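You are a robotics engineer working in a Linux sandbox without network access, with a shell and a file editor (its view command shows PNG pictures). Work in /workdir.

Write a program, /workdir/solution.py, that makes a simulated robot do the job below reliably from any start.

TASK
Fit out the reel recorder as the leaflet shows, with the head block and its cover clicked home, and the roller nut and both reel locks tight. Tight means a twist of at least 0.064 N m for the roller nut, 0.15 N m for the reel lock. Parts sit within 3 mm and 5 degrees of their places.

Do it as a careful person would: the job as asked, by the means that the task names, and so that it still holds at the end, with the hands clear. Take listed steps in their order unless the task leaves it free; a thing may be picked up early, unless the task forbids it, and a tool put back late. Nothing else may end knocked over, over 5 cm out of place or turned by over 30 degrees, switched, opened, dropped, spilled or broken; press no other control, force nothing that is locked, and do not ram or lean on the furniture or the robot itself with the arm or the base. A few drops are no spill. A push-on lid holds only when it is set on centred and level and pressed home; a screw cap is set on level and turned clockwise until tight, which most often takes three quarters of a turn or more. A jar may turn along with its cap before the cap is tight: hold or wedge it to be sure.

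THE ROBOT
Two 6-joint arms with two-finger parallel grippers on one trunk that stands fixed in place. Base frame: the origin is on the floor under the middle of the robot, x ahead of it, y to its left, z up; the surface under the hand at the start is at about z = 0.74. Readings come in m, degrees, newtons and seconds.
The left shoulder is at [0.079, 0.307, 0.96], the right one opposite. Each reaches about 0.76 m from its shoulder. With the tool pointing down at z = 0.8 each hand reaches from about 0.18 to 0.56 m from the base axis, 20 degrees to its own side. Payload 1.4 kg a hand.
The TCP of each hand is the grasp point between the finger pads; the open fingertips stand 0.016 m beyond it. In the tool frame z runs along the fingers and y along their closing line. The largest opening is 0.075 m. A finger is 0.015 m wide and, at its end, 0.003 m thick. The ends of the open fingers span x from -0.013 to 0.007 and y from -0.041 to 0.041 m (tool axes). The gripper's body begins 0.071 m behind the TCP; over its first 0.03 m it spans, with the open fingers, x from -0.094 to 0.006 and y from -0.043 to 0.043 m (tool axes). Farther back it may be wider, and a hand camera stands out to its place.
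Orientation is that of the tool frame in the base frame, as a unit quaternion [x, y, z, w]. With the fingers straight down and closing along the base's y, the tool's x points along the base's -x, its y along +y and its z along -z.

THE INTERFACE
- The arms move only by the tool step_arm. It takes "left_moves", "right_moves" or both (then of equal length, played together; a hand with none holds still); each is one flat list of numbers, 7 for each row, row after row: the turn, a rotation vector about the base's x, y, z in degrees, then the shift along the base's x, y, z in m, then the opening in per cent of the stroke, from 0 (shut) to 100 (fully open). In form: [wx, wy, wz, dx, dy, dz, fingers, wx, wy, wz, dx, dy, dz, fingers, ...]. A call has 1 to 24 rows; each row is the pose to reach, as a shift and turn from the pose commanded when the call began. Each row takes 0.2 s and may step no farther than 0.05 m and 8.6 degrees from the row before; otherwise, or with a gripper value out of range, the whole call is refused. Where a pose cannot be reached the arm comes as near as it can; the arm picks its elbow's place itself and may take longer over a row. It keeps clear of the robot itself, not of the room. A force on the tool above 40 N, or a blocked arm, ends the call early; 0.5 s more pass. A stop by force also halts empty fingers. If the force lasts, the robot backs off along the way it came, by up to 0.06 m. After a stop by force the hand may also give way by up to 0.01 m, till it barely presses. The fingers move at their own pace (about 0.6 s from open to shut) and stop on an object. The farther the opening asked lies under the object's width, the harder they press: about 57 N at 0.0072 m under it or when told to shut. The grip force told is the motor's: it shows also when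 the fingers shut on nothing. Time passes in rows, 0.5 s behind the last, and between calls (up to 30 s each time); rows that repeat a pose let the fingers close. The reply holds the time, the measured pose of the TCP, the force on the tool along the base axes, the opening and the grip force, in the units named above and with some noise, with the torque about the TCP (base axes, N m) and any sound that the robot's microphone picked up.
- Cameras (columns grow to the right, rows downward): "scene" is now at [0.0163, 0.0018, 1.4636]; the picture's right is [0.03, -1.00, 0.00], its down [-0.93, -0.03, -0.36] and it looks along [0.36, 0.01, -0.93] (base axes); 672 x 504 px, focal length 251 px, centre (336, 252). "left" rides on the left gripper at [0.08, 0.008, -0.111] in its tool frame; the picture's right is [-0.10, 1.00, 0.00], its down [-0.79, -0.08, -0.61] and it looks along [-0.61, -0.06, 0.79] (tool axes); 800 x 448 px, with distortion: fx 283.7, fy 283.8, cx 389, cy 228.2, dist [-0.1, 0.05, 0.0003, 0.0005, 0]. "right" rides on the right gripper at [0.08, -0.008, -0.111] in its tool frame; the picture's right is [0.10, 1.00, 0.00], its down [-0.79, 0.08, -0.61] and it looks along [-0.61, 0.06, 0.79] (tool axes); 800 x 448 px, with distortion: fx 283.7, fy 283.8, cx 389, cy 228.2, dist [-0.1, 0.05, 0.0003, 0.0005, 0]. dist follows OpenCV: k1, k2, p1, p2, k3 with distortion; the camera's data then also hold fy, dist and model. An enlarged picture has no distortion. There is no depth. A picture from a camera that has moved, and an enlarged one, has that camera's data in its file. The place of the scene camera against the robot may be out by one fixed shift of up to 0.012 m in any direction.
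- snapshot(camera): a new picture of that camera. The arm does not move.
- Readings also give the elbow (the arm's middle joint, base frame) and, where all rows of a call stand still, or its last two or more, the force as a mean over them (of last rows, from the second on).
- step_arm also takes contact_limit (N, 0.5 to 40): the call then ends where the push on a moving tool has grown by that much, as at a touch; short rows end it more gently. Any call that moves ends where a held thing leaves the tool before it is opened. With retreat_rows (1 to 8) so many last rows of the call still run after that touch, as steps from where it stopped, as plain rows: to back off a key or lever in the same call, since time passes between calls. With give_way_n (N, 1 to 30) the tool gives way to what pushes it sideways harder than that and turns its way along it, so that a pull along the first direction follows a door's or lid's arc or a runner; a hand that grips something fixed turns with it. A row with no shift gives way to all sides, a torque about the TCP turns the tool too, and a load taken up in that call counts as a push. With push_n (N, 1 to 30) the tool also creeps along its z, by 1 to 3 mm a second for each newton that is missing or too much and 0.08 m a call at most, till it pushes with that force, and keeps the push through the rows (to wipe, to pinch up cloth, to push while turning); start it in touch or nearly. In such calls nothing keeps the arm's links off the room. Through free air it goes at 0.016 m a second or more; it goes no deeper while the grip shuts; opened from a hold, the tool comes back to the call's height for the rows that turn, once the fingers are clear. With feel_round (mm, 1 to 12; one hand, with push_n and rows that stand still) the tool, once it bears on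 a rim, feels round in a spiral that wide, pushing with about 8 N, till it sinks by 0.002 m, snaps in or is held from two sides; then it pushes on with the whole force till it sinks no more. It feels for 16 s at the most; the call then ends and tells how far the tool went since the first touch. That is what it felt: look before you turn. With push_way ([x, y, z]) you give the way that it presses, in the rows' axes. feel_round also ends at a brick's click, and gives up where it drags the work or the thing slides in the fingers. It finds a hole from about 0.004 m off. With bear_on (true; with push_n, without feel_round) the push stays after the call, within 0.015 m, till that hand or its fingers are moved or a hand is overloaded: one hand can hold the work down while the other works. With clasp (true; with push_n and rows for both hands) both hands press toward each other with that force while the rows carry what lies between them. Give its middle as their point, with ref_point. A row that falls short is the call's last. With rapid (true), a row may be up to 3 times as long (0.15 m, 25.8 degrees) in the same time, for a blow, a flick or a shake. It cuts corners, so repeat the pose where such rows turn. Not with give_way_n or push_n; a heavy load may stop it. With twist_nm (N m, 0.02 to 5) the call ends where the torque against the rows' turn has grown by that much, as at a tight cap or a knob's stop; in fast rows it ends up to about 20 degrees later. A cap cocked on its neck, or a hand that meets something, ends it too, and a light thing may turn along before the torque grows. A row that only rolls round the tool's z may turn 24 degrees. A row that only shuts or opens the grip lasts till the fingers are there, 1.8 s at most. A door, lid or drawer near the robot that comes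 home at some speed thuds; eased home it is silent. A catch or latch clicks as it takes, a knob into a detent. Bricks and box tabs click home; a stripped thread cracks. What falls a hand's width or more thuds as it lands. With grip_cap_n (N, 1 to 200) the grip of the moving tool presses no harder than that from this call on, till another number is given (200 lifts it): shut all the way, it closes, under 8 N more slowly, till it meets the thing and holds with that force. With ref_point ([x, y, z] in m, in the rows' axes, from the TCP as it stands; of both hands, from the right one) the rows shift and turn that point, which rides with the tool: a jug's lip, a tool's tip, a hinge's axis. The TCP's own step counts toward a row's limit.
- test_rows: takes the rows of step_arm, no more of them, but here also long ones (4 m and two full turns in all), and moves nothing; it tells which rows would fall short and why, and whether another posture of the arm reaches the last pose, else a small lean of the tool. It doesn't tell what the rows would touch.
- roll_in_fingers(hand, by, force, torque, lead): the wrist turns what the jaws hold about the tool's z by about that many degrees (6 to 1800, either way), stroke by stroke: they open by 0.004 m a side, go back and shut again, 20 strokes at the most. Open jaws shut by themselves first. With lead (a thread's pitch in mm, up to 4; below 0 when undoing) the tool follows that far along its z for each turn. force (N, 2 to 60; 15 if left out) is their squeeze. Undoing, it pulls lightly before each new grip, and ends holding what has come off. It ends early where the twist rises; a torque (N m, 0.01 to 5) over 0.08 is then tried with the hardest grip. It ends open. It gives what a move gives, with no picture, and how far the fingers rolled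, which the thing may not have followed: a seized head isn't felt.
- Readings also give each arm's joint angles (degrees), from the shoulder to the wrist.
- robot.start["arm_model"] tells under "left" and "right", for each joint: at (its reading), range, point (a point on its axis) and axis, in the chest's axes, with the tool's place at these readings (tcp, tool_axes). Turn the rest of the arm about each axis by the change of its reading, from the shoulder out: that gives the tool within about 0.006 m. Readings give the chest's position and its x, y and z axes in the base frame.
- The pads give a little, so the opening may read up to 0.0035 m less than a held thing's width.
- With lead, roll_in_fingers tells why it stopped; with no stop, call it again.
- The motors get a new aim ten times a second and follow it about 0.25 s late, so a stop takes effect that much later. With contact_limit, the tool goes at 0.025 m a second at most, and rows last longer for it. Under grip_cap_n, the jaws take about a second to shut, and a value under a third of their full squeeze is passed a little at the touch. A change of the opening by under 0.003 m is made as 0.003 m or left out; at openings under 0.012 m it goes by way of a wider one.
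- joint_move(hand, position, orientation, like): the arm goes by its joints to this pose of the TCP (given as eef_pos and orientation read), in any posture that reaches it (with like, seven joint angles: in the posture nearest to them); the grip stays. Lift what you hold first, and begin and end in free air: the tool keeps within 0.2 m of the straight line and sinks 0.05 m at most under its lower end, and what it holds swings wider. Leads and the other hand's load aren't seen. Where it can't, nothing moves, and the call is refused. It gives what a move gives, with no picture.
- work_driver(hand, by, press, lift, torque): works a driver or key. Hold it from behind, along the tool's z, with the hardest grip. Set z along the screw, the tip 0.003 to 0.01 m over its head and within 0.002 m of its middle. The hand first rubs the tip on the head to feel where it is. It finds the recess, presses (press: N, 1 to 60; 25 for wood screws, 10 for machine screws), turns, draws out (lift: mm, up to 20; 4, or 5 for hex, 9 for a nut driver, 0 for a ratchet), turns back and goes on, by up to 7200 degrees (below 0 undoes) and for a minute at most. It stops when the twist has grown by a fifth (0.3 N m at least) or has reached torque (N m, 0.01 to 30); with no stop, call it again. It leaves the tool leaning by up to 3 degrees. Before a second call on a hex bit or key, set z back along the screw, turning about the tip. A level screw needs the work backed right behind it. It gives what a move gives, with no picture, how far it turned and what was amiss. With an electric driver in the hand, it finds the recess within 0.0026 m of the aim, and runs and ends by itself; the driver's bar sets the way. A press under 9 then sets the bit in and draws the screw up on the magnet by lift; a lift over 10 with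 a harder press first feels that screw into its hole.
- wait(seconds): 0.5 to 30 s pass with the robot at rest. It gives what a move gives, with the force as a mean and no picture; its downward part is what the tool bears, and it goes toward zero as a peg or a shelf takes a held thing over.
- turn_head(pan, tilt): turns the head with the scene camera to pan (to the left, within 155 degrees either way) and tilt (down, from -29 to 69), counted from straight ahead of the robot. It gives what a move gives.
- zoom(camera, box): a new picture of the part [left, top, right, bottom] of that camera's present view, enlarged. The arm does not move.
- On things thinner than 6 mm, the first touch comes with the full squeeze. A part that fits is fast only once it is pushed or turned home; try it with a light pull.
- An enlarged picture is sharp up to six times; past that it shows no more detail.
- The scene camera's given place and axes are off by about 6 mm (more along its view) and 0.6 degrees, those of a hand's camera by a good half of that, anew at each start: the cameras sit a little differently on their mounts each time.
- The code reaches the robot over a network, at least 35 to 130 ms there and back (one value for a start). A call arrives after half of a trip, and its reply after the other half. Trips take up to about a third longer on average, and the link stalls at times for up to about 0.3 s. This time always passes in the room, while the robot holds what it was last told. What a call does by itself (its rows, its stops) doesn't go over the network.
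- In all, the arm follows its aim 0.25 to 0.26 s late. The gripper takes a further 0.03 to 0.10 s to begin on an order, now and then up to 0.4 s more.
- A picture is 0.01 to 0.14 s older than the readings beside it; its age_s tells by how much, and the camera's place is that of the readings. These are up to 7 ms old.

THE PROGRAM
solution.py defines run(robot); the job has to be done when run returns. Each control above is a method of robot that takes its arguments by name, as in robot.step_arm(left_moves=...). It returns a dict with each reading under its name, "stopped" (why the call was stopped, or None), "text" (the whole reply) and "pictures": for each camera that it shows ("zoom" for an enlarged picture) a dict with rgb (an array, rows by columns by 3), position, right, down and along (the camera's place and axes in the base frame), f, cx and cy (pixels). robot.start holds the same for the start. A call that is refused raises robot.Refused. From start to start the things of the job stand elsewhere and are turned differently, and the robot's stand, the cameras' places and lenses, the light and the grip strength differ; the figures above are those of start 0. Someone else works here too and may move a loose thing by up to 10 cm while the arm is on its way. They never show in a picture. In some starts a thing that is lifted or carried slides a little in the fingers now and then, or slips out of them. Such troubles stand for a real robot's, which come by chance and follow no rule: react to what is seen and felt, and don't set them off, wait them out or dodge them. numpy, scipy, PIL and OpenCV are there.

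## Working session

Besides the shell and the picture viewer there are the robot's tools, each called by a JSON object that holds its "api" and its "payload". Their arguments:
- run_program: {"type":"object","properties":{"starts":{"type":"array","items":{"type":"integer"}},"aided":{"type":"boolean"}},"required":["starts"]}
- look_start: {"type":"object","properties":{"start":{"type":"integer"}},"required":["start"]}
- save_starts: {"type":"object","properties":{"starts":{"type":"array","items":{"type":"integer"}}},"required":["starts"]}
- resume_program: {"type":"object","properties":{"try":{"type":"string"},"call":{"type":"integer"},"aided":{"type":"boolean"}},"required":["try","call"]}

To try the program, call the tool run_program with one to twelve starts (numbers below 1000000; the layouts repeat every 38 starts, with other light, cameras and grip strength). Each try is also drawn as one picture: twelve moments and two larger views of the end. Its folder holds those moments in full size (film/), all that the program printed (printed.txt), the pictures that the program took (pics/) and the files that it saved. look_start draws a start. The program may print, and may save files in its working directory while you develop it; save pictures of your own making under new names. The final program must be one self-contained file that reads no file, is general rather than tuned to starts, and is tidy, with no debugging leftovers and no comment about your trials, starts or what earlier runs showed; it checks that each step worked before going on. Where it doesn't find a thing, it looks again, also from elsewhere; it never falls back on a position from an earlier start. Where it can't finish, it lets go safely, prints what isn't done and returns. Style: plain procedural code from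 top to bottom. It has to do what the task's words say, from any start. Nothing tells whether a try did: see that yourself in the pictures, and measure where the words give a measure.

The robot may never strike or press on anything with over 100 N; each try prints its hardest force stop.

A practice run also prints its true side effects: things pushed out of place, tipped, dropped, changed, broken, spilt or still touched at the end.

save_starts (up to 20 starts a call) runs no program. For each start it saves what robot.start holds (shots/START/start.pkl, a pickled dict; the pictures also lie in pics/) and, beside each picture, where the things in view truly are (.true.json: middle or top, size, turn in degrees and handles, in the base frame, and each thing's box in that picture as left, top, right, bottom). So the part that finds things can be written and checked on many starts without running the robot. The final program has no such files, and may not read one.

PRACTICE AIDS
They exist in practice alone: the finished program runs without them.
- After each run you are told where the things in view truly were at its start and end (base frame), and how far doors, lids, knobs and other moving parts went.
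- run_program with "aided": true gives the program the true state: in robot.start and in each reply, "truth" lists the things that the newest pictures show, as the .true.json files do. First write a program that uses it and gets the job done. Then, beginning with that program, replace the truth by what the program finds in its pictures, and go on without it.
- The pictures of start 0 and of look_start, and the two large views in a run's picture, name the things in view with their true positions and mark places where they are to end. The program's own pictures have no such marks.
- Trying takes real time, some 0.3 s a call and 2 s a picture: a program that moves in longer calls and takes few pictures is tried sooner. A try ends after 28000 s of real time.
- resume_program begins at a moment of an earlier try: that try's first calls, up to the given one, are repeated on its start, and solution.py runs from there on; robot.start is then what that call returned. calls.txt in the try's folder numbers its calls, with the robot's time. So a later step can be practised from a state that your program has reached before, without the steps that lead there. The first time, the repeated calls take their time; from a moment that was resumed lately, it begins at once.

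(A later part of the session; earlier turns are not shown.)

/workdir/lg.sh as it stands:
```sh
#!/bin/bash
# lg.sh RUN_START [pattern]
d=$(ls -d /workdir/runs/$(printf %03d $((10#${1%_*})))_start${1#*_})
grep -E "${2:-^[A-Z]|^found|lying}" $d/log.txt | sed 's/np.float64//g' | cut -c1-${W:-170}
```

{"api": "run_program", "payload": {"starts": [56,55,43,38]}}

```text
start 56: the program ran to its end; ended at 221 s after 126 calls; force stops 0; side effects: none; picture: runs/019_start56/film.png
truly, at the start (base frame, m): reel recorder middle [0.506, -0.059, 0.79], turned -90.0 degrees; guide roller middle [0.579, 0.249, 0.748], turned 175.0 degrees; guide roller middle [0.564, -0.321, 0.748], turned -1.0 degrees; rubber pinch roller middle [0.781, 0.329, 0.746], turned -164.0 degrees; red tape reel middle [0.56, -0.485, 0.746], turned 46.0 degrees; empty blue reel middle [0.438, 0.21, 0.746], turned -45.0 degrees; head block middle [0.451, 0.445, 0.749], turned -19.0 degrees; head cover middle [0.778, -0.29, 0.756], turned -116.0 degrees; roller nut middle [0.334, -0.212, 0.747], turned 155.0 degrees; reel lock middle [0.556, 0.373, 0.749], turned 114.0 degrees; reel lock middle [0.426, -0.349, 0.749], turned 55.0 degrees
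truly, at the end (base frame, m): reel recorder middle [0.506, -0.059, 0.79], turned -90.0 degrees; guide roller middle [0.579, 0.249, 0.748], turned 175.0 degrees; guide roller middle [0.564, -0.321, 0.748], turned -1.0 degrees; rubber pinch roller middle [0.651, 0.33, 0.746], turned -153.0 degrees; red tape reel middle [0.505, -0.447, 0.746], turned 46.0 degrees; empty blue reel middle [0.438, 0.21, 0.746], turned -45.0 degrees; head block middle [0.451, 0.445, 0.749], turned -19.0 degrees; head cover middle [0.627, -0.322, 0.756], turned -106.0 degrees; roller nut middle [0.334, -0.212, 0.747], turned 155.0 degrees; reel lock middle [0.556, 0.373, 0.749], turned 114.0 degrees; reel lock middle [0.426, -0.349, 0.749], turned 55.0 degrees

start 55: the program ran to its end; ended at 120 s after 66 calls; force stops 0; side effects: none; picture: runs/019_start55/film.png
truly, at the start (base frame, m): reel recorder middle [0.417, 0.192, 0.79], turned -3.0 degrees; guide roller middle [0.35, 0.346, 0.748], turned -98.0 degrees; guide roller middle [0.534, -0.182, 0.748], turned 29.0 degrees; rubber pinch roller middle [0.492, 0.503, 0.746], turned 97.0 degrees; red tape reel middle [0.3, -0.057, 0.746], turned 175.0 degrees; empty blue reel middle [0.447, 0.405, 0.746], turned -88.0 degrees; head block middle [0.307, 0.589, 0.749], turned -7.0 degrees; head cover middle [0.662, -0.227, 0.756], turned 115.0 degrees; roller nut middle [0.497, -0.301, 0.747], turned -178.0 degrees; reel lock middle [0.678, 0.478, 0.749], turned 149.0 degrees; reel lock middle [0.508, -0.12, 0.749], turned -128.0 degrees; recorder leaflet middle [0.713, 0.155, 0.873], turned -93.0 degrees
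truly, at the end (base frame, m): reel recorder middle [0.417, 0.192, 0.79], turned -3.0 degrees; guide roller middle [0.35, 0.346, 0.748], turned -98.0 degrees; guide roller middle [0.534, -0.182, 0.748], turned 29.0 degrees; rubber pinch roller middle [0.492, 0.503, 0.746], turned 97.0 degrees; red tape reel middle [0.3, -0.057, 0.746], turned 175.0 degrees; empty blue reel middle [0.447, 0.405, 0.746], turned -88.0 degrees; head block middle [0.307, 0.589, 0.749], turned -7.0 degrees; head cover middle [0.581, -0.261, 0.756], turned 115.0 degrees; roller nut middle [0.497, -0.301, 0.747], turned -178.0 degrees; reel lock middle [0.678, 0.478, 0.749], turned 149.0 degrees; reel lock middle [0.508, -0.12, 0.749], turned -128.0 degrees

start 43: the program ran to its end; ended at 132 s after 81 calls; force stops 0; side effects: none; picture: runs/019_start43/film.png
truly, at the start (base frame, m): reel recorder middle [0.463, 0.099, 0.79], turned -93.0 degrees; guide roller middle [0.575, 0.458, 0.748], turned 18.0 degrees; guide roller middle [0.648, -0.31, 0.748], turned 60.0 degrees; rubber pinch roller middle [0.436, 0.651, 0.746], turned 0.0 degrees; red tape reel middle [0.45, -0.168, 0.746], turned -48.0 degrees; empty blue reel middle [0.508, 0.358, 0.746], turned -86.0 degrees; head block middle [0.658, 0.372, 0.749], turned 94.0 degrees; head cover middle [0.747, -0.222, 0.756], turned -69.0 degrees; roller nut middle [0.398, -0.353, 0.747], turned 48.0 degrees; reel lock middle [0.639, 0.298, 0.749], turned -71.0 degrees; reel lock middle [0.552, -0.322, 0.749], turned -133.0 degrees
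truly, at the end (base frame, m): reel recorder middle [0.463, 0.099, 0.79], turned -93.0 degrees; guide roller middle [0.575, 0.458, 0.748], turned 18.0 degrees; guide roller middle [0.648, -0.31, 0.748], turned 60.0 degrees; rubber pinch roller middle [0.436, 0.651, 0.746], turned 0.0 degrees; red tape reel middle [0.45, -0.168, 0.746], turned -48.0 degrees; empty blue reel middle [0.508, 0.358, 0.746], turned -86.0 degrees; head block middle [0.658, 0.372, 0.749], turned 94.0 degrees; head cover middle [0.569, -0.217, 0.756], turned -92.0 degrees; roller nut middle [0.398, -0.353, 0.747], turned 48.0 degrees; reel lock middle [0.639, 0.298, 0.749], turned -71.0 degrees; reel lock middle [0.552, -0.322, 0.749], turned -133.0 degrees

start 38: the program ran to its end; ended at 119 s after 64 calls; force stops 0; side effects: none; picture: runs/019_start38/film.png
truly, at the start (base frame, m): reel recorder middle [0.416, 0.049, 0.79], turned -8.0 degrees; guide roller middle [0.553, 0.243, 0.748], turned -3.0 degrees; guide roller middle [0.387, -0.423, 0.748], turned -52.0 degrees; rubber pinch roller middle [0.453, 0.251, 0.746], turned 64.0 degrees; red tape reel middle [0.393, -0.19, 0.746], turned -130.0 degrees; empty blue reel middle [0.629, 0.41, 0.746], turned -160.0 degrees; head block middle [0.484, 0.422, 0.749], turned 107.0 degrees; head cover middle [0.451, -0.344, 0.756], turned -54.0 degrees; roller nut middle [0.473, -0.45, 0.747], turned 74.0 degrees; reel lock middle [0.315, 0.295, 0.749], turned 107.0 degrees; reel lock middle [0.534, -0.177, 0.749], turned -104.0 degrees
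truly, at the end (base frame, m): reel recorder middle [0.416, 0.049, 0.79], turned -8.0 degrees; guide roller middle [0.553, 0.243, 0.748], turned -3.0 degrees; guide roller middle [0.387, -0.423, 0.748], turned -52.0 degrees; rubber pinch roller middle [0.453, 0.251, 0.746], turned 64.0 degrees; red tape reel middle [0.393, -0.19, 0.746], turned -130.0 degrees; empty blue reel middle [0.607, 0.352, 0.746], turned -161.0 degrees; head block middle [0.484, 0.422, 0.749], turned 107.0 degrees; head cover middle [0.451, -0.344, 0.756], turned -54.0 degrees; roller nut middle [0.473, -0.45, 0.747], turned 74.0 degrees; reel lock middle [0.315, 0.295, 0.749], turned 107.0 degrees; reel lock middle [0.534, -0.177, 0.749], turned -104.0 degrees
```

```bash
cd /workdir && for s in 56 55 43 38; do echo == $s; W=170 ./lg.sh 19_$s 'PLAN|LOST|lying|settle'; done
```

```text
== 56
PLAN head block left 12 2.7 False [442.82 451.65 -19.1 ] False call 43
PLAN head cover right None 24.9 [ 623.86 -305.46   64.49] [ 771.33 -286.14   64.49] [  0.   -14.   -12.     0.63] call 43
  lying head cover [(0.94)] 274 match 0.88 [ 8.81 -0.83  2.73  0.12 -0.87 -0.13] z 0.7427
  lying head cover [(0.93)] 384 match 0.75 [-0.16  0.19  0.29 -0.02 -0.5  -0.04] z 0.743
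  settle 0 [-1.29  2.61 -1.03  0.05  0.35  0.27]
  settle 1 [-2.12 -0.04 -3.48 -0.17  0.45 -0.25]
  settle 2 [-2.03  0.28 -3.17 -0.15  0.41 -0.17]
  settle 3 [ 0.48  1.13  2.71  0.12 -0.29 -0.22]
  lying head cover [(0.81)] 205 match 0.79 [ 22.17 -12.81   0.76  -0.54  -0.03   8.09] z 0.7408
PLAN head cover right None 27.1 [ 598.86 -355.46   72.58] [ 644.97 -290.96   72.58] [ 14.   -14.   180.     0.63] call 66
  lying head cover [(0.99)] 288 match 0.89 [-2.78 -1.05  2.02  1.49 -0.31 -0.06] z 0.7428
  lying head cover [(0.83)] 417 match 0.85 [-0.45  1.1  -1.91  1.84 -0.29  0.09] z 0.7409
  settle 0 [ 0.49 -0.9  -1.29 -0.08 -0.23  0.15]
  lying head cover [(1.0)] 199 match 0.93 [  6.49 -10.17   2.15   0.8   -0.05   2.15] z 0.7421
PLAN head cover right None 44.0 [ 623.86 -305.46   74.73] [ 610.51 -352.3    74.73] [14.    0.    0.    0.63] call 84
  lying head cover [(0.96)] 351 match 0.92 [-4.67 -1.26  0.    0.77  0.12 -0.28] z 0.7421
  lying head cover [(0.92)] 527 match 0.83 [-0.05  0.35 -1.34  1.53  0.21 -0.02] z 0.7408
  settle 0 [ 5.99 -1.39  3.97 -0.25 -1.05 -0.23]
  settle 1 [-1.11 -0.8   0.84  0.13  0.7  -0.48]
  lying head cover [(0.97)] 270 match 0.83 [-12.29  -4.32   2.85   1.13  -0.17  -0.89] z 0.7428
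PLAN pinch roller left None 17.4 [623.86 344.54  -0.  ] [772.18 333.81  -0.  ] [  0.     7.   180.     0.63] call 103
  lying pinch roller [(0.95)] 154 match 0.81 [ 4.33 -2.1   3.85 -0.21 -0.63  0.  ] z 0.7438
  lying pinch roller [(0.92)] 260 match 0.7 [-0.03  3.4   0.26 -0.16 -0.52 -0.  ] z 0.7441
  settle 0 [-0.74  0.01 -1.77 -0.15  0.22 -0.05]
  lying pinch roller [(1.0)] 123 match 0.71 [ 21.13 -11.31   1.89  -0.32  -0.03   0.  ] z 0.7419
PLAN pinch roller left 30 5.1 False [644.99 333.23   0.  ] False call 124
PLAN roller nut right 6 1.7 False [ 326.53 -209.87    0.  ] False call 124
PLAN red reel right 30 5.7 False [ 553.52 -482.22   43.72] False call 124
PLAN blue reel right 36 7.8 False [429.64 215.08 138.  ] False call 124
PLAN reel lock left 24 3.9 False [548.6  378.23  -0.  ] False call 124
PLAN reel lock right 18 2.7 False [ 420.25 -347.09    0.  ] False call 124
== 55
PLAN head block left 0 1.2 False [326.52 580.32  -8.95] False call 45
PLAN head cover right None 15.8 [ 573.28 -272.78  113.32] [ 654.12 -254.26  113.32] [  4.     0.   180.     0.63] call 45
  lying head cover [(0.8)] 291 match 0.72 [12.9  -4.24 -1.94  1.5   0.63 -0.43] z 0.7381
  lying head cover [(0.85)] 405 match 0.52 [-0.88 -0.22 -0.59  1.76  1.23 -0.19] z 0.7375
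  settle 0 [ 0.36  1.78 -1.41  0.11 -0.06 -0.1 ]
  settle 1 [ 0.37 -0.55 -2.78 -0.66 -0.02 -0.21]
  lying head cover [(0.94)] 276 match 0.73 [-1.94  2.77  1.22  0.64  1.11 -0.92] z 0.7412
PLAN head cover right 24 5.4 False [ 571.5  -275.66  112.4 ] False call 65
PLAN pinch roller left 6 2.6 False [509.1  486.56  -0.  ] False call 65
PLAN roller nut right 30 4.5 False [ 485.84 -323.39    0.  ] False call 65
PLAN red reel left 0 2.2 False [296.07 -69.19 169.7 ] False call 65
PLAN blue reel left 0 2.8 False [460.95 389.77  87.4 ] False call 65
PLAN reel lock left 42 8.2 False [695.39 454.2   -0.  ] False call 65
PLAN reel lock left 36 5.7 False [ 503.24 -140.97    0.  ] False call 65
== 43
PLAN head block left 36 12.2 [431.57 456.05  90.  ] [672.14 369.72  93.45] False call 44
PLAN head cover right None 18.7 [ 571.57 -228.95  110.83] [ 760.53 -230.17  110.83] [4.   0.   0.   0.63] call 44
  lying head cover [(0.94)] 239 match 0.67 [ 5.52  2.32  0.51  0.81  0.17 -0.4 ] z 0.7405
  lying head cover [(0.94)] 354 match 0.53 [ 0.94  0.8  -0.29  1.11  0.16  0.12] z 0.7402
  settle 0 [-1.9   1.68 -5.99 -0.08  0.52  0.22]
  settle 1 [-1.86  0.42 -6.45 -0.45  0.44 -0.27]
  settle 2 [-0.45 -0.01 -3.35 -0.44 -0.24 -0.42]
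  lying head cover [(0.19)] 248 match 0.85 [  3.95  -7.84  -1.57   0.2    0.11 -11.25] z 0.7384
LOST head cover
PLAN head cover right 24 6.1 False [ 579.2  -223.55   87.54] False call 81
PLAN pinch roller left 12 2.8 False [450.   649.67  -0.  ] False call 81
PLAN roller nut right 12 2.0 False [ 405.45 -358.49    0.  ] False call 81
PLAN red reel right 6 11.9 [ 351.57 -143.95   60.  ] [ 458.41 -172.85  133.84] False call 81
PLAN blue reel left 18 4.1 False [520.74 355.41  91.09] False call 81
PLAN reel lock left 30 4.9 False [653.15 295.48  -0.  ] False call 81
PLAN reel lock right 24 3.7 False [ 561.64 -328.57    0.  ] False call 81
== 38
PLAN head block left 0 1.8 False [479.23 428.68 108.08] False call 44
PLAN head cover right 0 1.6 False [ 455.12 -339.77  127.27] False call 44
PLAN pinch roller left 18 3.5 False [450.16 256.59   0.  ] False call 44
PLAN roller nut right 12 2.1 False [ 479.47 -445.99    0.  ] False call 44
PLAN red reel right 12 3.2 False [ 394.65 -185.9    48.43] False call 44
PLAN blue reel left None 15.6 [590.75 353.81  17.7 ] [626.26 419.41  17.7 ] [  8.     0.   180.     0.63] call 44
  lying blue reel [(0.8)] 346 match 0.75 [-0.02  4.3   0.43  0.02 -1.27  4.61] z 0.7404
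  lying blue reel [(0.8)] 372 match 0.68 [-0.06  1.45  0.11  0.43 -0.87 -4.41] z 0.7405
  settle 0 [ 1.74  0.44 -0.18 -0.06 -0.23  0.21]
  settle 1 [ 0.47  1.23 -1.6  -0.05  0.02  0.35]
  lying blue reel [(0.9)] 307 match 0.87 [15.58  7.23 -0.29 -0.13 -0.92 -1.02] z 0.7397
PLAN blue reel left 24 7.0 False [603.39 365.43  16.68] False call 63
PLAN reel lock left 0 0.8 False [311.37 298.37  -0.  ] False call 63
PLAN reel lock right 30 4.8 False [ 537.57 -171.22    0.  ] False call 63
```

View /workdir/runs/019_start56/film.png

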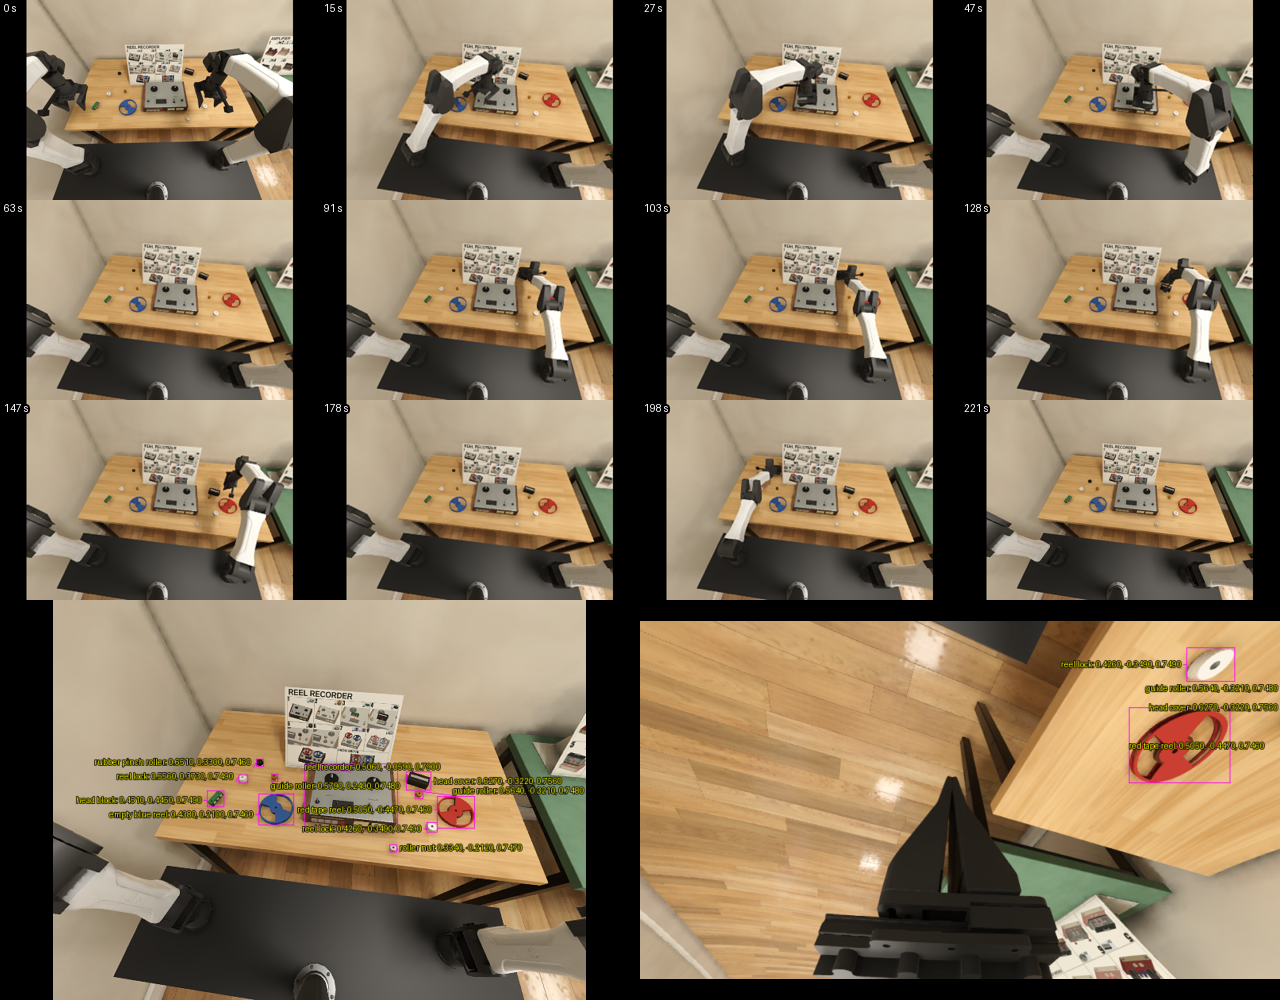

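```bash
cd /workdir && W=200 ./lg.sh 14_40 'PLAN|CONTACT|FITTED|STROKES|STEP|lined|stroke|  press' | head -150
```

```text
PLAN guide roller left 0 1.4 False call 44
  lined up 2 roll -70
CONTACT guide roller [ 2.88 -0.67  2.46  0.07 -0.6  -0.02]
  lined up 4 roll -70
CONTACT guide roller [ 0.21 -0.6  -5.79  0.58 -0.3  -0.77]
  press 8 [ 0.08 -0.56 -0.36 -0.1   0.05  0.22] False
  press 14 [ 0.26 -0.83 -1.14 -0.12  0.02  0.26] False
FITTED guide roller 0.62 272 [-0.07  0.2   0.52 -0.29  0.05  0.  ] False
STEP guide roller True call 99 t 135.1 cpu 19
PLAN guide roller right 0 1.2 False call 99
  lined up 3 roll 78
CONTACT guide roller [ 4.87 -0.7   2.48  0.18 -0.19 -1.4 ]
  lined up 6 roll 74
CONTACT guide roller [-0.51 -0.92 -7.54  0.62  1.03  2.16]
  press 8 [-0.57  0.56 -0.94  0.34  0.39 -0.11] False
  press 14 [-1.07  0.32 -1.72  0.33  0.51 -0.21] False
FITTED guide roller 0.73 273 [-0.35  0.49  2.73 -0.92 -0.6  -0.  ] False
  press 8 [-1.27 -0.87  1.55 -0.16  0.43  0.03] False
  press 14 [-1.53 -1.34  1.07 -0.19  0.51 -0.06] False
  press 20 [-3.54 -0.42 -0.56 -0.09  0.87  0.02] False
  press 26 [-5.74 -0.39 -3.57 -0.02  1.5  -0.04] False
FITTED guide roller 0.65 260 [-0.24  0.17 -0.5   0.23 -0.38 -0.  ] False
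STEP guide roller True call 177 t 226.2 cpu 24
PLAN head block left 0 2.0 False call 177
  lined up 3 roll 39
CONTACT head block [ 5.3   0.03  3.69  0.08 -1.05  0.13]
  lined up 3 roll 39
CONTACT head block [ 0.25 -0.66 -9.04  0.01  1.23  0.08]
  press 8 [ 0.22  0.75 -1.12  0.46  0.19  0.05] False
  press 14 [ 0.02  0.26 -2.33  0.43  0.2   0.03] False
  press 20 [ 0.57  0.04 -3.91  0.17  0.07  0.01] True
FITTED head block 0.74 448 [-0.52  0.    0.52 -0.34 -0.64 -0.09] True
STEP head block True call 233 t 294.0 cpu 29
PLAN head cover right 0 1.8 False call 233
  lined up 3 roll -33
CONTACT head cover [ 3.28  0.62  1.07  0.4  -0.11 -0.05]
  lined up 7 roll -33
CONTACT head cover [ 0.26  0.73 -5.4   0.41  0.65 -0.03]
  press 8 [ 1.03 -0.55 -0.52  0.01 -0.23  0.21] False
  press 14 [ 0.91 -0.33 -1.32  0.08 -0.18  0.24] False
  press 20 [ 0.51 -0.47 -2.2   0.2  -0.19  0.15] False
  press 26 [ 0.    0.7  -4.66  0.4   0.01  0.1 ] True
FITTED head cover 0.93 423 [-0.19  0.36  0.29 -0.13 -0.09  0.15] True
STEP head cover True call 309 t 385.4 cpu 34
PLAN pinch roller left 0 1.4 False call 309
  lined up 1 roll -78
CONTACT pinch roller [ 3.1  -0.2   0.99  0.17 -0.92 -0.18]
  lined up 3 roll -79
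CONTACT pinch roller [ 0.34 -0.03 -8.53  0.35 -0.77  0.31]
  press 8 [ 0.16  0.15 -1.53 -0.11  0.11  0.2 ] False
  press 14 [ 0.42 -0.45 -2.31 -0.12  0.06  0.2 ] False
FITTED pinch roller 0.91 260 [ 0.68  0.55  1.52 -1.04  0.16  0.  ] False
  press 8 [ 1.08 -1.42  0.07 -0.41 -0.01  0.02] False
  press 14 [ 1.4  -1.38 -0.81 -0.44 -0.12  0.07] False
  press 20 [ 1.84 -1.16 -1.88 -0.45 -0.3  -0.01] False
  press 26 [ 5.16 -0.91 -6.1  -0.39 -1.08  0.01] False
FITTED pinch roller 0.89 258 [-0.11  0.66  1.41 -1.03  0.   -0.  ] False
STEP pinch roller True call 375 t 466.8 cpu 39
PLAN roller nut right 0 2.2 False call 375
  lined up 2 roll 71
CONTACT roller nut [ 4.53 -1.39  2.53 -0.11 -0.47 -1.23]
  lined up 3 roll 69
CONTACT roller nut [ 0.08  0.18 -4.5   0.93  0.53  1.09]
  press 6 [ 0.8   1.44 -0.08  0.62 -0.11 -0.06] False
STROKES right 0 200 10.3
FITTED roller nut 0.8 337 [ 0.1  -0.27  7.61  1.64  0.21  0.  ] False
  stroke True turned 199 total 199 [-0.03, -0.16, 0.05] None
  stroke True turned 200 total 399 [-0.05, -0.13, 0.07] None
  stroke True turned 200 total 598 [-0.16, 0.07, 0.08] None
  stroke True turned 200 total 798 [-0.05, -0.13, 0.06] None
  stroke True turned 199 total 998 [-0.18, -0.07, 0.04] None
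  stroke True turned 198 total 1196 [0.0, -0.12, 0.09] None
  stroke True turned 198 total 1394 [0.05, -0.12, 0.06] None
  stroke True turned 199 total 1593 [-0.17, 0.02, 0.04] None
  stroke True turned 199 total 1793 [0.01, -0.18, 0.06] None
  stroke True turned 199 total 1992 [0.01, -0.15, 0.08] None
  stroke False turned 180 total 2173 [-0.09, 0.07, -0.19] stopped in row 12 (right hand): the torque grew by the amount asked; the commanded pose is now the measured one
  stroke False turned 6 total 2179 [0.01, -0.02, -0.18] stopped in row 5 (right hand): the torque grew by the amount asked; the commanded pose is now the measured one
FITTED roller nut 0.81 304 [ 0.15 -0.36  2.05  1.02  0.29  0.  ] False
STEP roller nut True call 525 t 791.5 cpu 45
PLAN red reel right 18 4.2 False call 525
  lined up 7 roll 30
CONTACT red reel [ 0.3  -0.85  0.39  0.73  4.02  7.81]
  lined up 7 roll 30
CONTACT red reel [-2.88  2.85  0.65  2.13  4.31  6.99]
  lined up 7 roll 30
CONTACT red reel [-1.97 -1.4   0.01  0.79  4.15  6.78]
  lined up 7 roll 30
CONTACT red reel [-3.71 -0.32 -0.33  1.    5.16  6.81]
  lined up 7 roll 30
  lined up 7 roll 29
CONTACT red reel [ -1.08   0.15 -21.57   1.47   3.56   6.63]
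  lined up 7 roll 29
CONTACT red reel [ -1.24   0.39 -21.05   1.06   3.96   6.79]
  lined up 7 roll 29
CONTACT red reel [ -0.97   0.18 -21.06   1.29   3.64   7.21]
PLAN red reel right 18 4.2 False call 875
  lined up 7 roll 29
CONTACT red reel [ 1.11 -0.57  0.34  0.9   3.27  7.53]
  lined up 7 roll 29
CONTACT red reel [ -1.27   0.14 -22.46   1.26   4.81   7.2 ]
  press 8 [-1.14 -0.7  -1.69 -0.37  1.31  2.89] False
  press 14 [-0.67  0.4  -3.2   0.18  0.92  2.95] False
FITTED red reel 0.82 390 [-1.19 -0.06  0.42 -0.37 -0.64  1.73] False
STEP red reel True call 992 t 1411.5 cpu 62
PLAN blue reel left 6 3.0 False call 992
  lined up 5 roll -42
CONTACT blue reel [ 3.02  1.37  1.05  0.27  0.62 -0.35]
  lined up 7 roll -43
CONTACT blue reel [  1.68   2.13 -13.12   1.3   -0.92  -0.25]
  press 8 [ 1.59  3.09 -0.64  0.49 -0.33 -0.03] False
  press 14 [ 1.63  3.22 -1.71  0.5  -0.43  0.02] False
FITTED blue reel 0.4 472 [-0.23  0.37  1.35  2.07 -0.89  3.13] False
STEP blue reel True call 1075 t 1509.6 cpu 67
PLAN reel lock left 0 2.7 False call 1075
  lined up 2 roll -66
CONTACT reel lock [ 2.89 -0.13  2.15  0.33 -0.29 -2.93]
  lined up 2 roll -70
CONTACT reel lock [ 0.68 -0.13 -5.41  0.98 -1.57  1.58]
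  press 6 [ 0.24  0.82 -0.78  0.28 -0.06  0.22] False
STROKES left 0 200 9.8
FITTED reel lock 0.95 347 [-0.2   0.65  9.33 -0.9  -0.9   0.  ] False
  stroke True turned 199 total 199 [-0.07, -0.18, 0.12] None
  stroke True turned 201 total 400 [-0.16, -0.28, 0.11] None
  stroke True turned 200 total 600 [0.08, 0.17, 0.16] None
  stroke True turned 199 total 799 [-0.02, 0.06, 0.11] None
  stroke True turned 200 total 999 [-0.06, -0.07, 0.06] None
  stroke True turned 199 total 1198 [-0.05, -0.09, 0.12] None
  stroke True turned 200 total 1398 [-0.08, 0.03, 0.11] None
  stroke True turned 202 total 1600 [-0.16, -0.06, 0.09] None
  stroke True turned 199 total 1799 [-0.2, -0.09, 0.14] None
  stroke True turned 199 total 1998 [-0.17, -0.12, 0.09] None
  stroke False turned 185 total 2183 [0.14, 0.12, -0.32] stopped in row 13 (left hand): the torque grew by the amount asked; the commanded pose is now the measured one
  stroke False turned 7 total 2190 [0.02, -0.08, -0.42] stopped in row 5 (left hand): the torque grew by the amount asked; the commanded pose is now the measured one
FITTED reel lock 0.95 314 [-0.05  0.55  1.64 -0.9  -0.97  0.  ] False
STEP reel lock True call 1216 t 1817.5 cpu 74
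PLAN reel lock right 24 5.1 False call 1216
  lined up 2 roll -60
CONTACT reel lock [ 4.08  0.3   1.36 -0.13 -0.55  1.52]
  lined up 7 roll -58
CONTACT reel lock [ 0.35  0.23 -5.36  0.94 -0.53  0.34]
  press 6 [-1.39 -0.39 -0.63  0.24  0.04 -0.08] False
STROKES right 0 200 9.9
FITTED reel lock 0.91 318 [ 0.6   0.86  8.84 -1.16  0.31  0.  ] False
  stroke True turned 200 total 200 [-0.3, 0.15, 0.07] None
  stroke True turned 198 total 398 [-0.03, -0.19, 0.1] None
  stroke True turned 200 total 598 [-0.2, 0.09, 0.08] None
  stroke True turned 200 total 797 [-0.07, -0.03, 0.1] None
  stroke True turned 199 total 996 [-0.1, -0.2, 0.06] None
  stroke True turned 200 total 1196 [-0.14, -0.03, 0.1] None
```

```bash
cd /workdir && ls -la runs/014_start40 | head -30; head -c 3000 runs/014_start40/printed.txt; ls runs/014_start40/pics | wc -l; stat -c '%y %n' runs/014_start40/calls.txt runs/014_start40/pics/001* runs/014_start40/log.txt; du -sh runs; df -h /workdir | tail -1
```

```text
total 2292
drwxr-xr-x  4 agent agent    4096 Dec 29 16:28 .
drwxr-xr-x 54 agent agent    4096 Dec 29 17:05 ..
-rw-r--r--  1 agent agent   29181 Jan  1  1970 calls.txt
drwxr-xr-x  2 agent agent    4096 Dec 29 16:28 film
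-rw-r--r--  1 agent agent 1351171 Jan  1  1970 film.png
-rw-r--r--  1 agent agent   61021 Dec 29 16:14 job_1075.pkl
-rw-r--r--  1 agent agent   61238 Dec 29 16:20 job_1216.pkl
-rw-r--r--  1 agent agent   61455 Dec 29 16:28 job_1378.pkl
-rw-r--r--  1 agent agent   59351 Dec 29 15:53 job_177.pkl
-rw-r--r--  1 agent agent   59568 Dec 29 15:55 job_233.pkl
-rw-r--r--  1 agent agent   59784 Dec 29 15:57 job_309.pkl
-rw-r--r--  1 agent agent   60001 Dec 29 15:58 job_375.pkl
-rw-r--r--  1 agent agent   60218 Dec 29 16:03 job_525.pkl
-rw-r--r--  1 agent agent   58724 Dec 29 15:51 job_99.pkl
-rw-r--r--  1 agent agent   60805 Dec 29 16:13 job_992.pkl
-rw-r--r--  1 agent agent  207932 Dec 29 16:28 log.txt
drwxr-xr-x  2 agent agent   28672 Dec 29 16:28 pics
-rw-r--r--  1 agent agent      22 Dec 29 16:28 printed.txt
-rw-r--r--  1 agent agent   80168 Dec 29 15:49 solution.py
All parts are fitted.
736
1970-01-01 00:00:00.000000000 +0000 runs/014_start40/calls.txt
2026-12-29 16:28:23.045862706 +0000 runs/014_start40/log.txt
1.9G	runs
/dev/vda        252G  3.4G   78G   5% /stat: cannot statx 'runs/014_start40/pics/001*': No such file or directory
```

```bash
cd /workdir && awk '/^PLAN red reel/{c++} c==1' runs/014_start40/log.txt | grep -v '^  pic' | sed 's/np.float64//g' | cut -c1-260 | sed -n '1,75p'
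```

```text
PLAN red reel right 18 4.2 False call 525
travel right 0.17 0 0.01 [  8.21  27.93  96.2   39.67 -10.38 -37.45]
[526 t798 r send24] p [ 432.91 -244.39  810.11] lag [-0.51  1.58 -0.15  0.13 -1.02  3.24] F [0.0, 0.4, 2.8] op 65.4  
  lying red reel [(0.94)] 309 match 0.77 [ 1.86  1.9  -2.82 -0.26 -0.63  4.84] z 0.7372
[530 t801 r send5] p [ 428.43 -244.33  769.84] lag [-0.51  1.35 -0.25 -0.05 -1.04  2.31] F [0.6, 0.3, 2.7] op 65.4  
  settle 0 [ 1.23  1.96  1.43  1.01  0.66 -2.81]
[531 t803 r send6] p [ 432.96 -242.5   770.17] lag [-0.23 -0.09 -0.35  0.16 -0.13  3.5 ] F [3.8, -0.1, 0.9] op 65.4  
  settle 1 [-3.72  0.09  1.03  0.96  1.92 -2.94]
[532 t805 r send6] p [ 430.94 -244.14  769.22] lag [-0.48 -0.1  -0.48  1.1  -1.05  3.43] F [4.6, 1.5, -0.9] op 65.4  
  settle 2 [-1.61  1.72  2.    0.91  1.64 -2.81]
[533 t806 r send6] p [ 430.54 -242.29  768.73] lag [-0.32 -0.21 -0.2   0.13 -0.1   3.44] F [4.3, 0.0, 0.5] op 65.4  
  settle 3 [-1.2  -0.12  2.49  0.96  1.63 -2.94]
[534 t808 r send6] p [ 431.84 -243.94  772.83] lag [-0.47 -1.   -0.41  0.97 -1.    3.45] F [6.6, 1.2, -2.5] op 65.4  
  settle 4 [-2.71  1.49 -1.66  0.82  2.22 -2.81]
[535 t810 r send6] p [ 430.16 -242.38  771.46] lag [-0.3   1.27 -0.31  0.08 -0.12  3.38] F [0.4, -0.6, 3.0] op 65.4  
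  settle 5 [-0.94 -0.04 -0.27  0.9   1.96 -2.82]
[536 t812 r send6] p [ 430.13 -244.24  770.74] lag [-0.47 -0.07 -0.55  0.51 -1.01  3.48] F [3.7, 1.5, -1.5] op 65.4  
  settle 6 [-0.99  1.8   0.44  0.86  2.21 -2.81]
[537 t814 r send6] p [ 428.72 -243.18  769.98] lag [-0.24 -0.13 -0.41  0.13 -0.1   3.56] F [4.5, 0.9, -0.6] op 65.4  
  settle 7 [ 0.46  0.77  1.21  0.96  2.12 -3.01]
[538 t815 r send6] p [ 429.24 -244.12  771.05] lag [-0.45  1.63 -1.97  1.56 -0.94  3.34] F [-7.0, -0.4, 1.7] op 65.4  
  settle 8 [ 0.19  1.68  0.17  0.81  1.32 -2.62]
  lying red reel [(0.85)] 434 match 0.66 [-0.22  0.28  0.7  -0.25 -0.57 -4.9 ] z 0.7379
[541 t818 r send8] p [ 432.19 -244.06  759.11] lag [-0.45  1.5  -1.13 -0.2   0.22  3.26] F [-4.3, -0.1, 2.9] op 65.4  
  settle 0 [-3.09  1.55 -1.68  0.9   1.16 -2.62]
[542 t820 r send6] p [ 431.79 -242.39  758.74] lag [-0.24  1.39 -0.2   0.09  0.05  3.54] F [-0.2, 0.0, 2.4] op 65.4  
  settle 1 [-2.67 -0.15 -1.32  0.85  1.16 -2.89]
[543 t822 r send6] p [ 431.71 -243.    759.6 ] lag [-0.13  0.01 -0.17  0.82  0.39  2.98] F [4.2, -0.1, -0.4] op 65.4  
  settle 2 [-2.63  0.66 -2.16  1.31  1.17 -2.29]
[544 t823 r send6] p [ 431.8  -242.42  758.81] lag [-0.09  1.33 -0.14  0.12  0.03  3.06] F [0.8, -1.0, 6.5] op 65.4  
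  settle 3 [-2.71  0.06 -1.36  1.32  1.2  -2.56]
[545 t825 r send6] p [ 430.46 -240.4   758.95] lag [-0.23  0.08 -0.06 -0.39  0.57  1.62] F [4.4, 0.9, 1.5] op 50.1 {'grip_cap_n': 30} 
[545 t825 r gripped0] p [ 430.46 -240.4   758.95] lag [-0.23  0.08 -0.06 -0.39  0.57  1.62] F [4.4, 0.9, 1.5] op 50.1  
[546 t827 r send5] p [ 428.74 -241.33  781.6 ] lag [-0.07 -1.23 -1.88  1.39  0.11  2.5 ] F [-0.7, -1.2, -3.7] op 50.1  
  held 0.76 440 [ 0.95 -1.67  0.51 -0.29 -1.95  0.51]
travel right 0.17 0 0.01 [51.35 61.02 19.54 84.8  11.73 32.4 ]
[550 t832 r send19] p [389.79 101.72 882.92] lag [-0.52  0.    0.9  -1.24  0.4   3.24] F [-6.7, -9.6, -2.7] op 50.1  
  held 0.77 448 [-0.03  0.   -0.02 -0.01  0.02  0.05]
  deck 0.8 127 [ 1.75  3.61  0.97  0.22  0.25 -0.13] [0.27 0.18 0.28 0.33 0.27 0.13]
[554 t836 r send6] p [393.37  96.09 866.02] lag [-0.65 -2.74  1.73 -1.48 -0.67  3.25] F [9.0, 12.3, 0.2] op 50.1  
  settle 0 [ 2.56  1.24  4.45  1.48 -0.36 -2.9 ]
[555 t838 r send6] p [395.67  98.04 872.81] lag [-0.3  -2.18  1.28 -0.65  0.3   3.16] F [4.3, 5.3, -0.5] op 50.1  
  settle 1 [-0.23 -0.69 -2.44  1.53  1.01 -2.64]
[556 t839 r send6] p [395.52  97.76 881.45] lag [-0.7  -0.29  2.13 -1.04 -0.97  3.45] F [-4.5, -6.3, -0.4] op 50.1  
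  settle 2 [  0.15  -0.64 -11.04   0.97   0.41  -3.07]
[557 t841 r send6] p [394.38  96.26 865.8 ] lag [-0.28  0.3   0.69 -0.4   0.34  3.29] F [-7.7, -10.7, -2.1] op 50.1  
  settle 3 [ 1.42  1.56  4.65  2.81 -0.04 -2.6 ]
  deck 0.78 137 [-0.22  0.51  1.03 -0.35  0.03  0.17] [0.24 0.16 0.22 0.28 0.19 0.09]
[559 t843 r send7] p [393.31  96.33 864.66] lag [-0.53 -2.78  1.72 -1.37 -1.02  3.18] F [8.7, 11.7, 0.9] op 50.1  
  settle 0 [ 0.89  6.86  1.64  1.6  -0.06 -2.64]
[560 t845 r send6] p [393.05 100.93 867.89] lag [-0.27 -0.11  0.46 -1.36 -0.84  3.57] F [-4.4, -6.7, -1.1] op 50.1  
  settle 1 [ 1.52  2.55 -1.62  0.81  0.33 -3.14]
[561 t847 r send6] p [395.48 101.93 862.68] lag [-0.06  0.26  1.16 -1.07  0.43  3.49] F [-3.7, -5.7, 0.0] op 50.1  
  settle 2 [-1.84  0.76  3.57  1.27  0.72 -2.85]
[562 t848 r send6] p [393.52 100.77 866.12] lag [-0.08 -1.97  0.41 -0.06 -0.03  3.27] F [1.1, 1.4, -2.0] op 50.1  
  settle 3 [ 0.72  2.66  0.14  1.51  0.48 -2.67]
  deck 0.78 132 [-0.81  0.77  1.95 -0.32  0.34  0.26] [0.34 0.22 0.23 0.31 0.27 0.15]
  settle 0 [ 1.24  2.45  1.48  1.83  0.47 -2.63]
[564 t850 r send6] p [397.34 105.17 877.75] lag [-0.03 -0.17  1.24 -0.83  0.43  3.25] F [-7.9, -11.4, -3.2] op 50.1  
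  settle 1 [ -1.95   0.31 -10.22   0.8    1.87  -2.49]
[565 t852 r send6] p [392.94 100.37 865.36] lag [-0.01 -0.7   1.16 -1.41  0.07  3.22] F [-3.0, -3.0, -0.9] op 50.1  
  settle 2 [ 1.06  3.34  2.29  2.31  0.48 -2.34]
[566 t854 r send6] p [397.43 105.63 878.8 ] lag [-0.51 -0.02  1.14 -0.71 -0.97  3.3 ] F [-0.8, -1.2, 0.3] op 49.9  
  settle 3 [ -1.61  -0.19 -11.21   0.19   1.1   -2.69]
  deck 0.92 99 [ 0.68  2.08  0.38  0.12  0.38 -0.15] [0.53 0.4  0.39 0.39 0.5  0.18]
  settle 0 [  0.77  -1.71 -12.21   0.32   0.6   -3.16]
[568 t856 r send6] p [397.56 104.8  877.69] lag [-0.21 -0.31  3.32 -1.87  0.53  3.2 ] F [2.3, 2.1, 2.6] op 49.9  
  settle 1 [ -0.29  -0.85 -11.33   1.     1.28  -2.69]
[569 t858 r send6] p [395.35 101.85 871.42] lag [-0.62 -0.12  1.57 -1.33 -0.85  3.21] F [0.0, 1.4, 1.7] op 49.9  
  settle 2 [ 1.41  1.05 -4.97  1.33  0.03 -2.76]
[570 t859 r send6] p [395.59 102.15 872.29] lag [-0.23 -0.21  1.96 -1.53  0.58  3.66] F [-0.1, -0.9, 0.9] op 49.9  
  settle 3 [ 1.11  1.02 -5.87  1.73  0.59 -3.15]
  deck 0.84 116 [-0.2   1.09  0.78  0.16  0.34  0.12] [0.39 0.27 0.29 0.36 0.32 0.17]
  settle 0 [ 0.42  1.82 -5.67  1.74  0.54 -2.94]
[572 t861 r send6] p [394.92 100.81 865.55] lag [-0.44 -0.4   0.74 -0.76 -0.94  3.3 ] F [3.7, 5.4, 1.0] op 49.9  
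```

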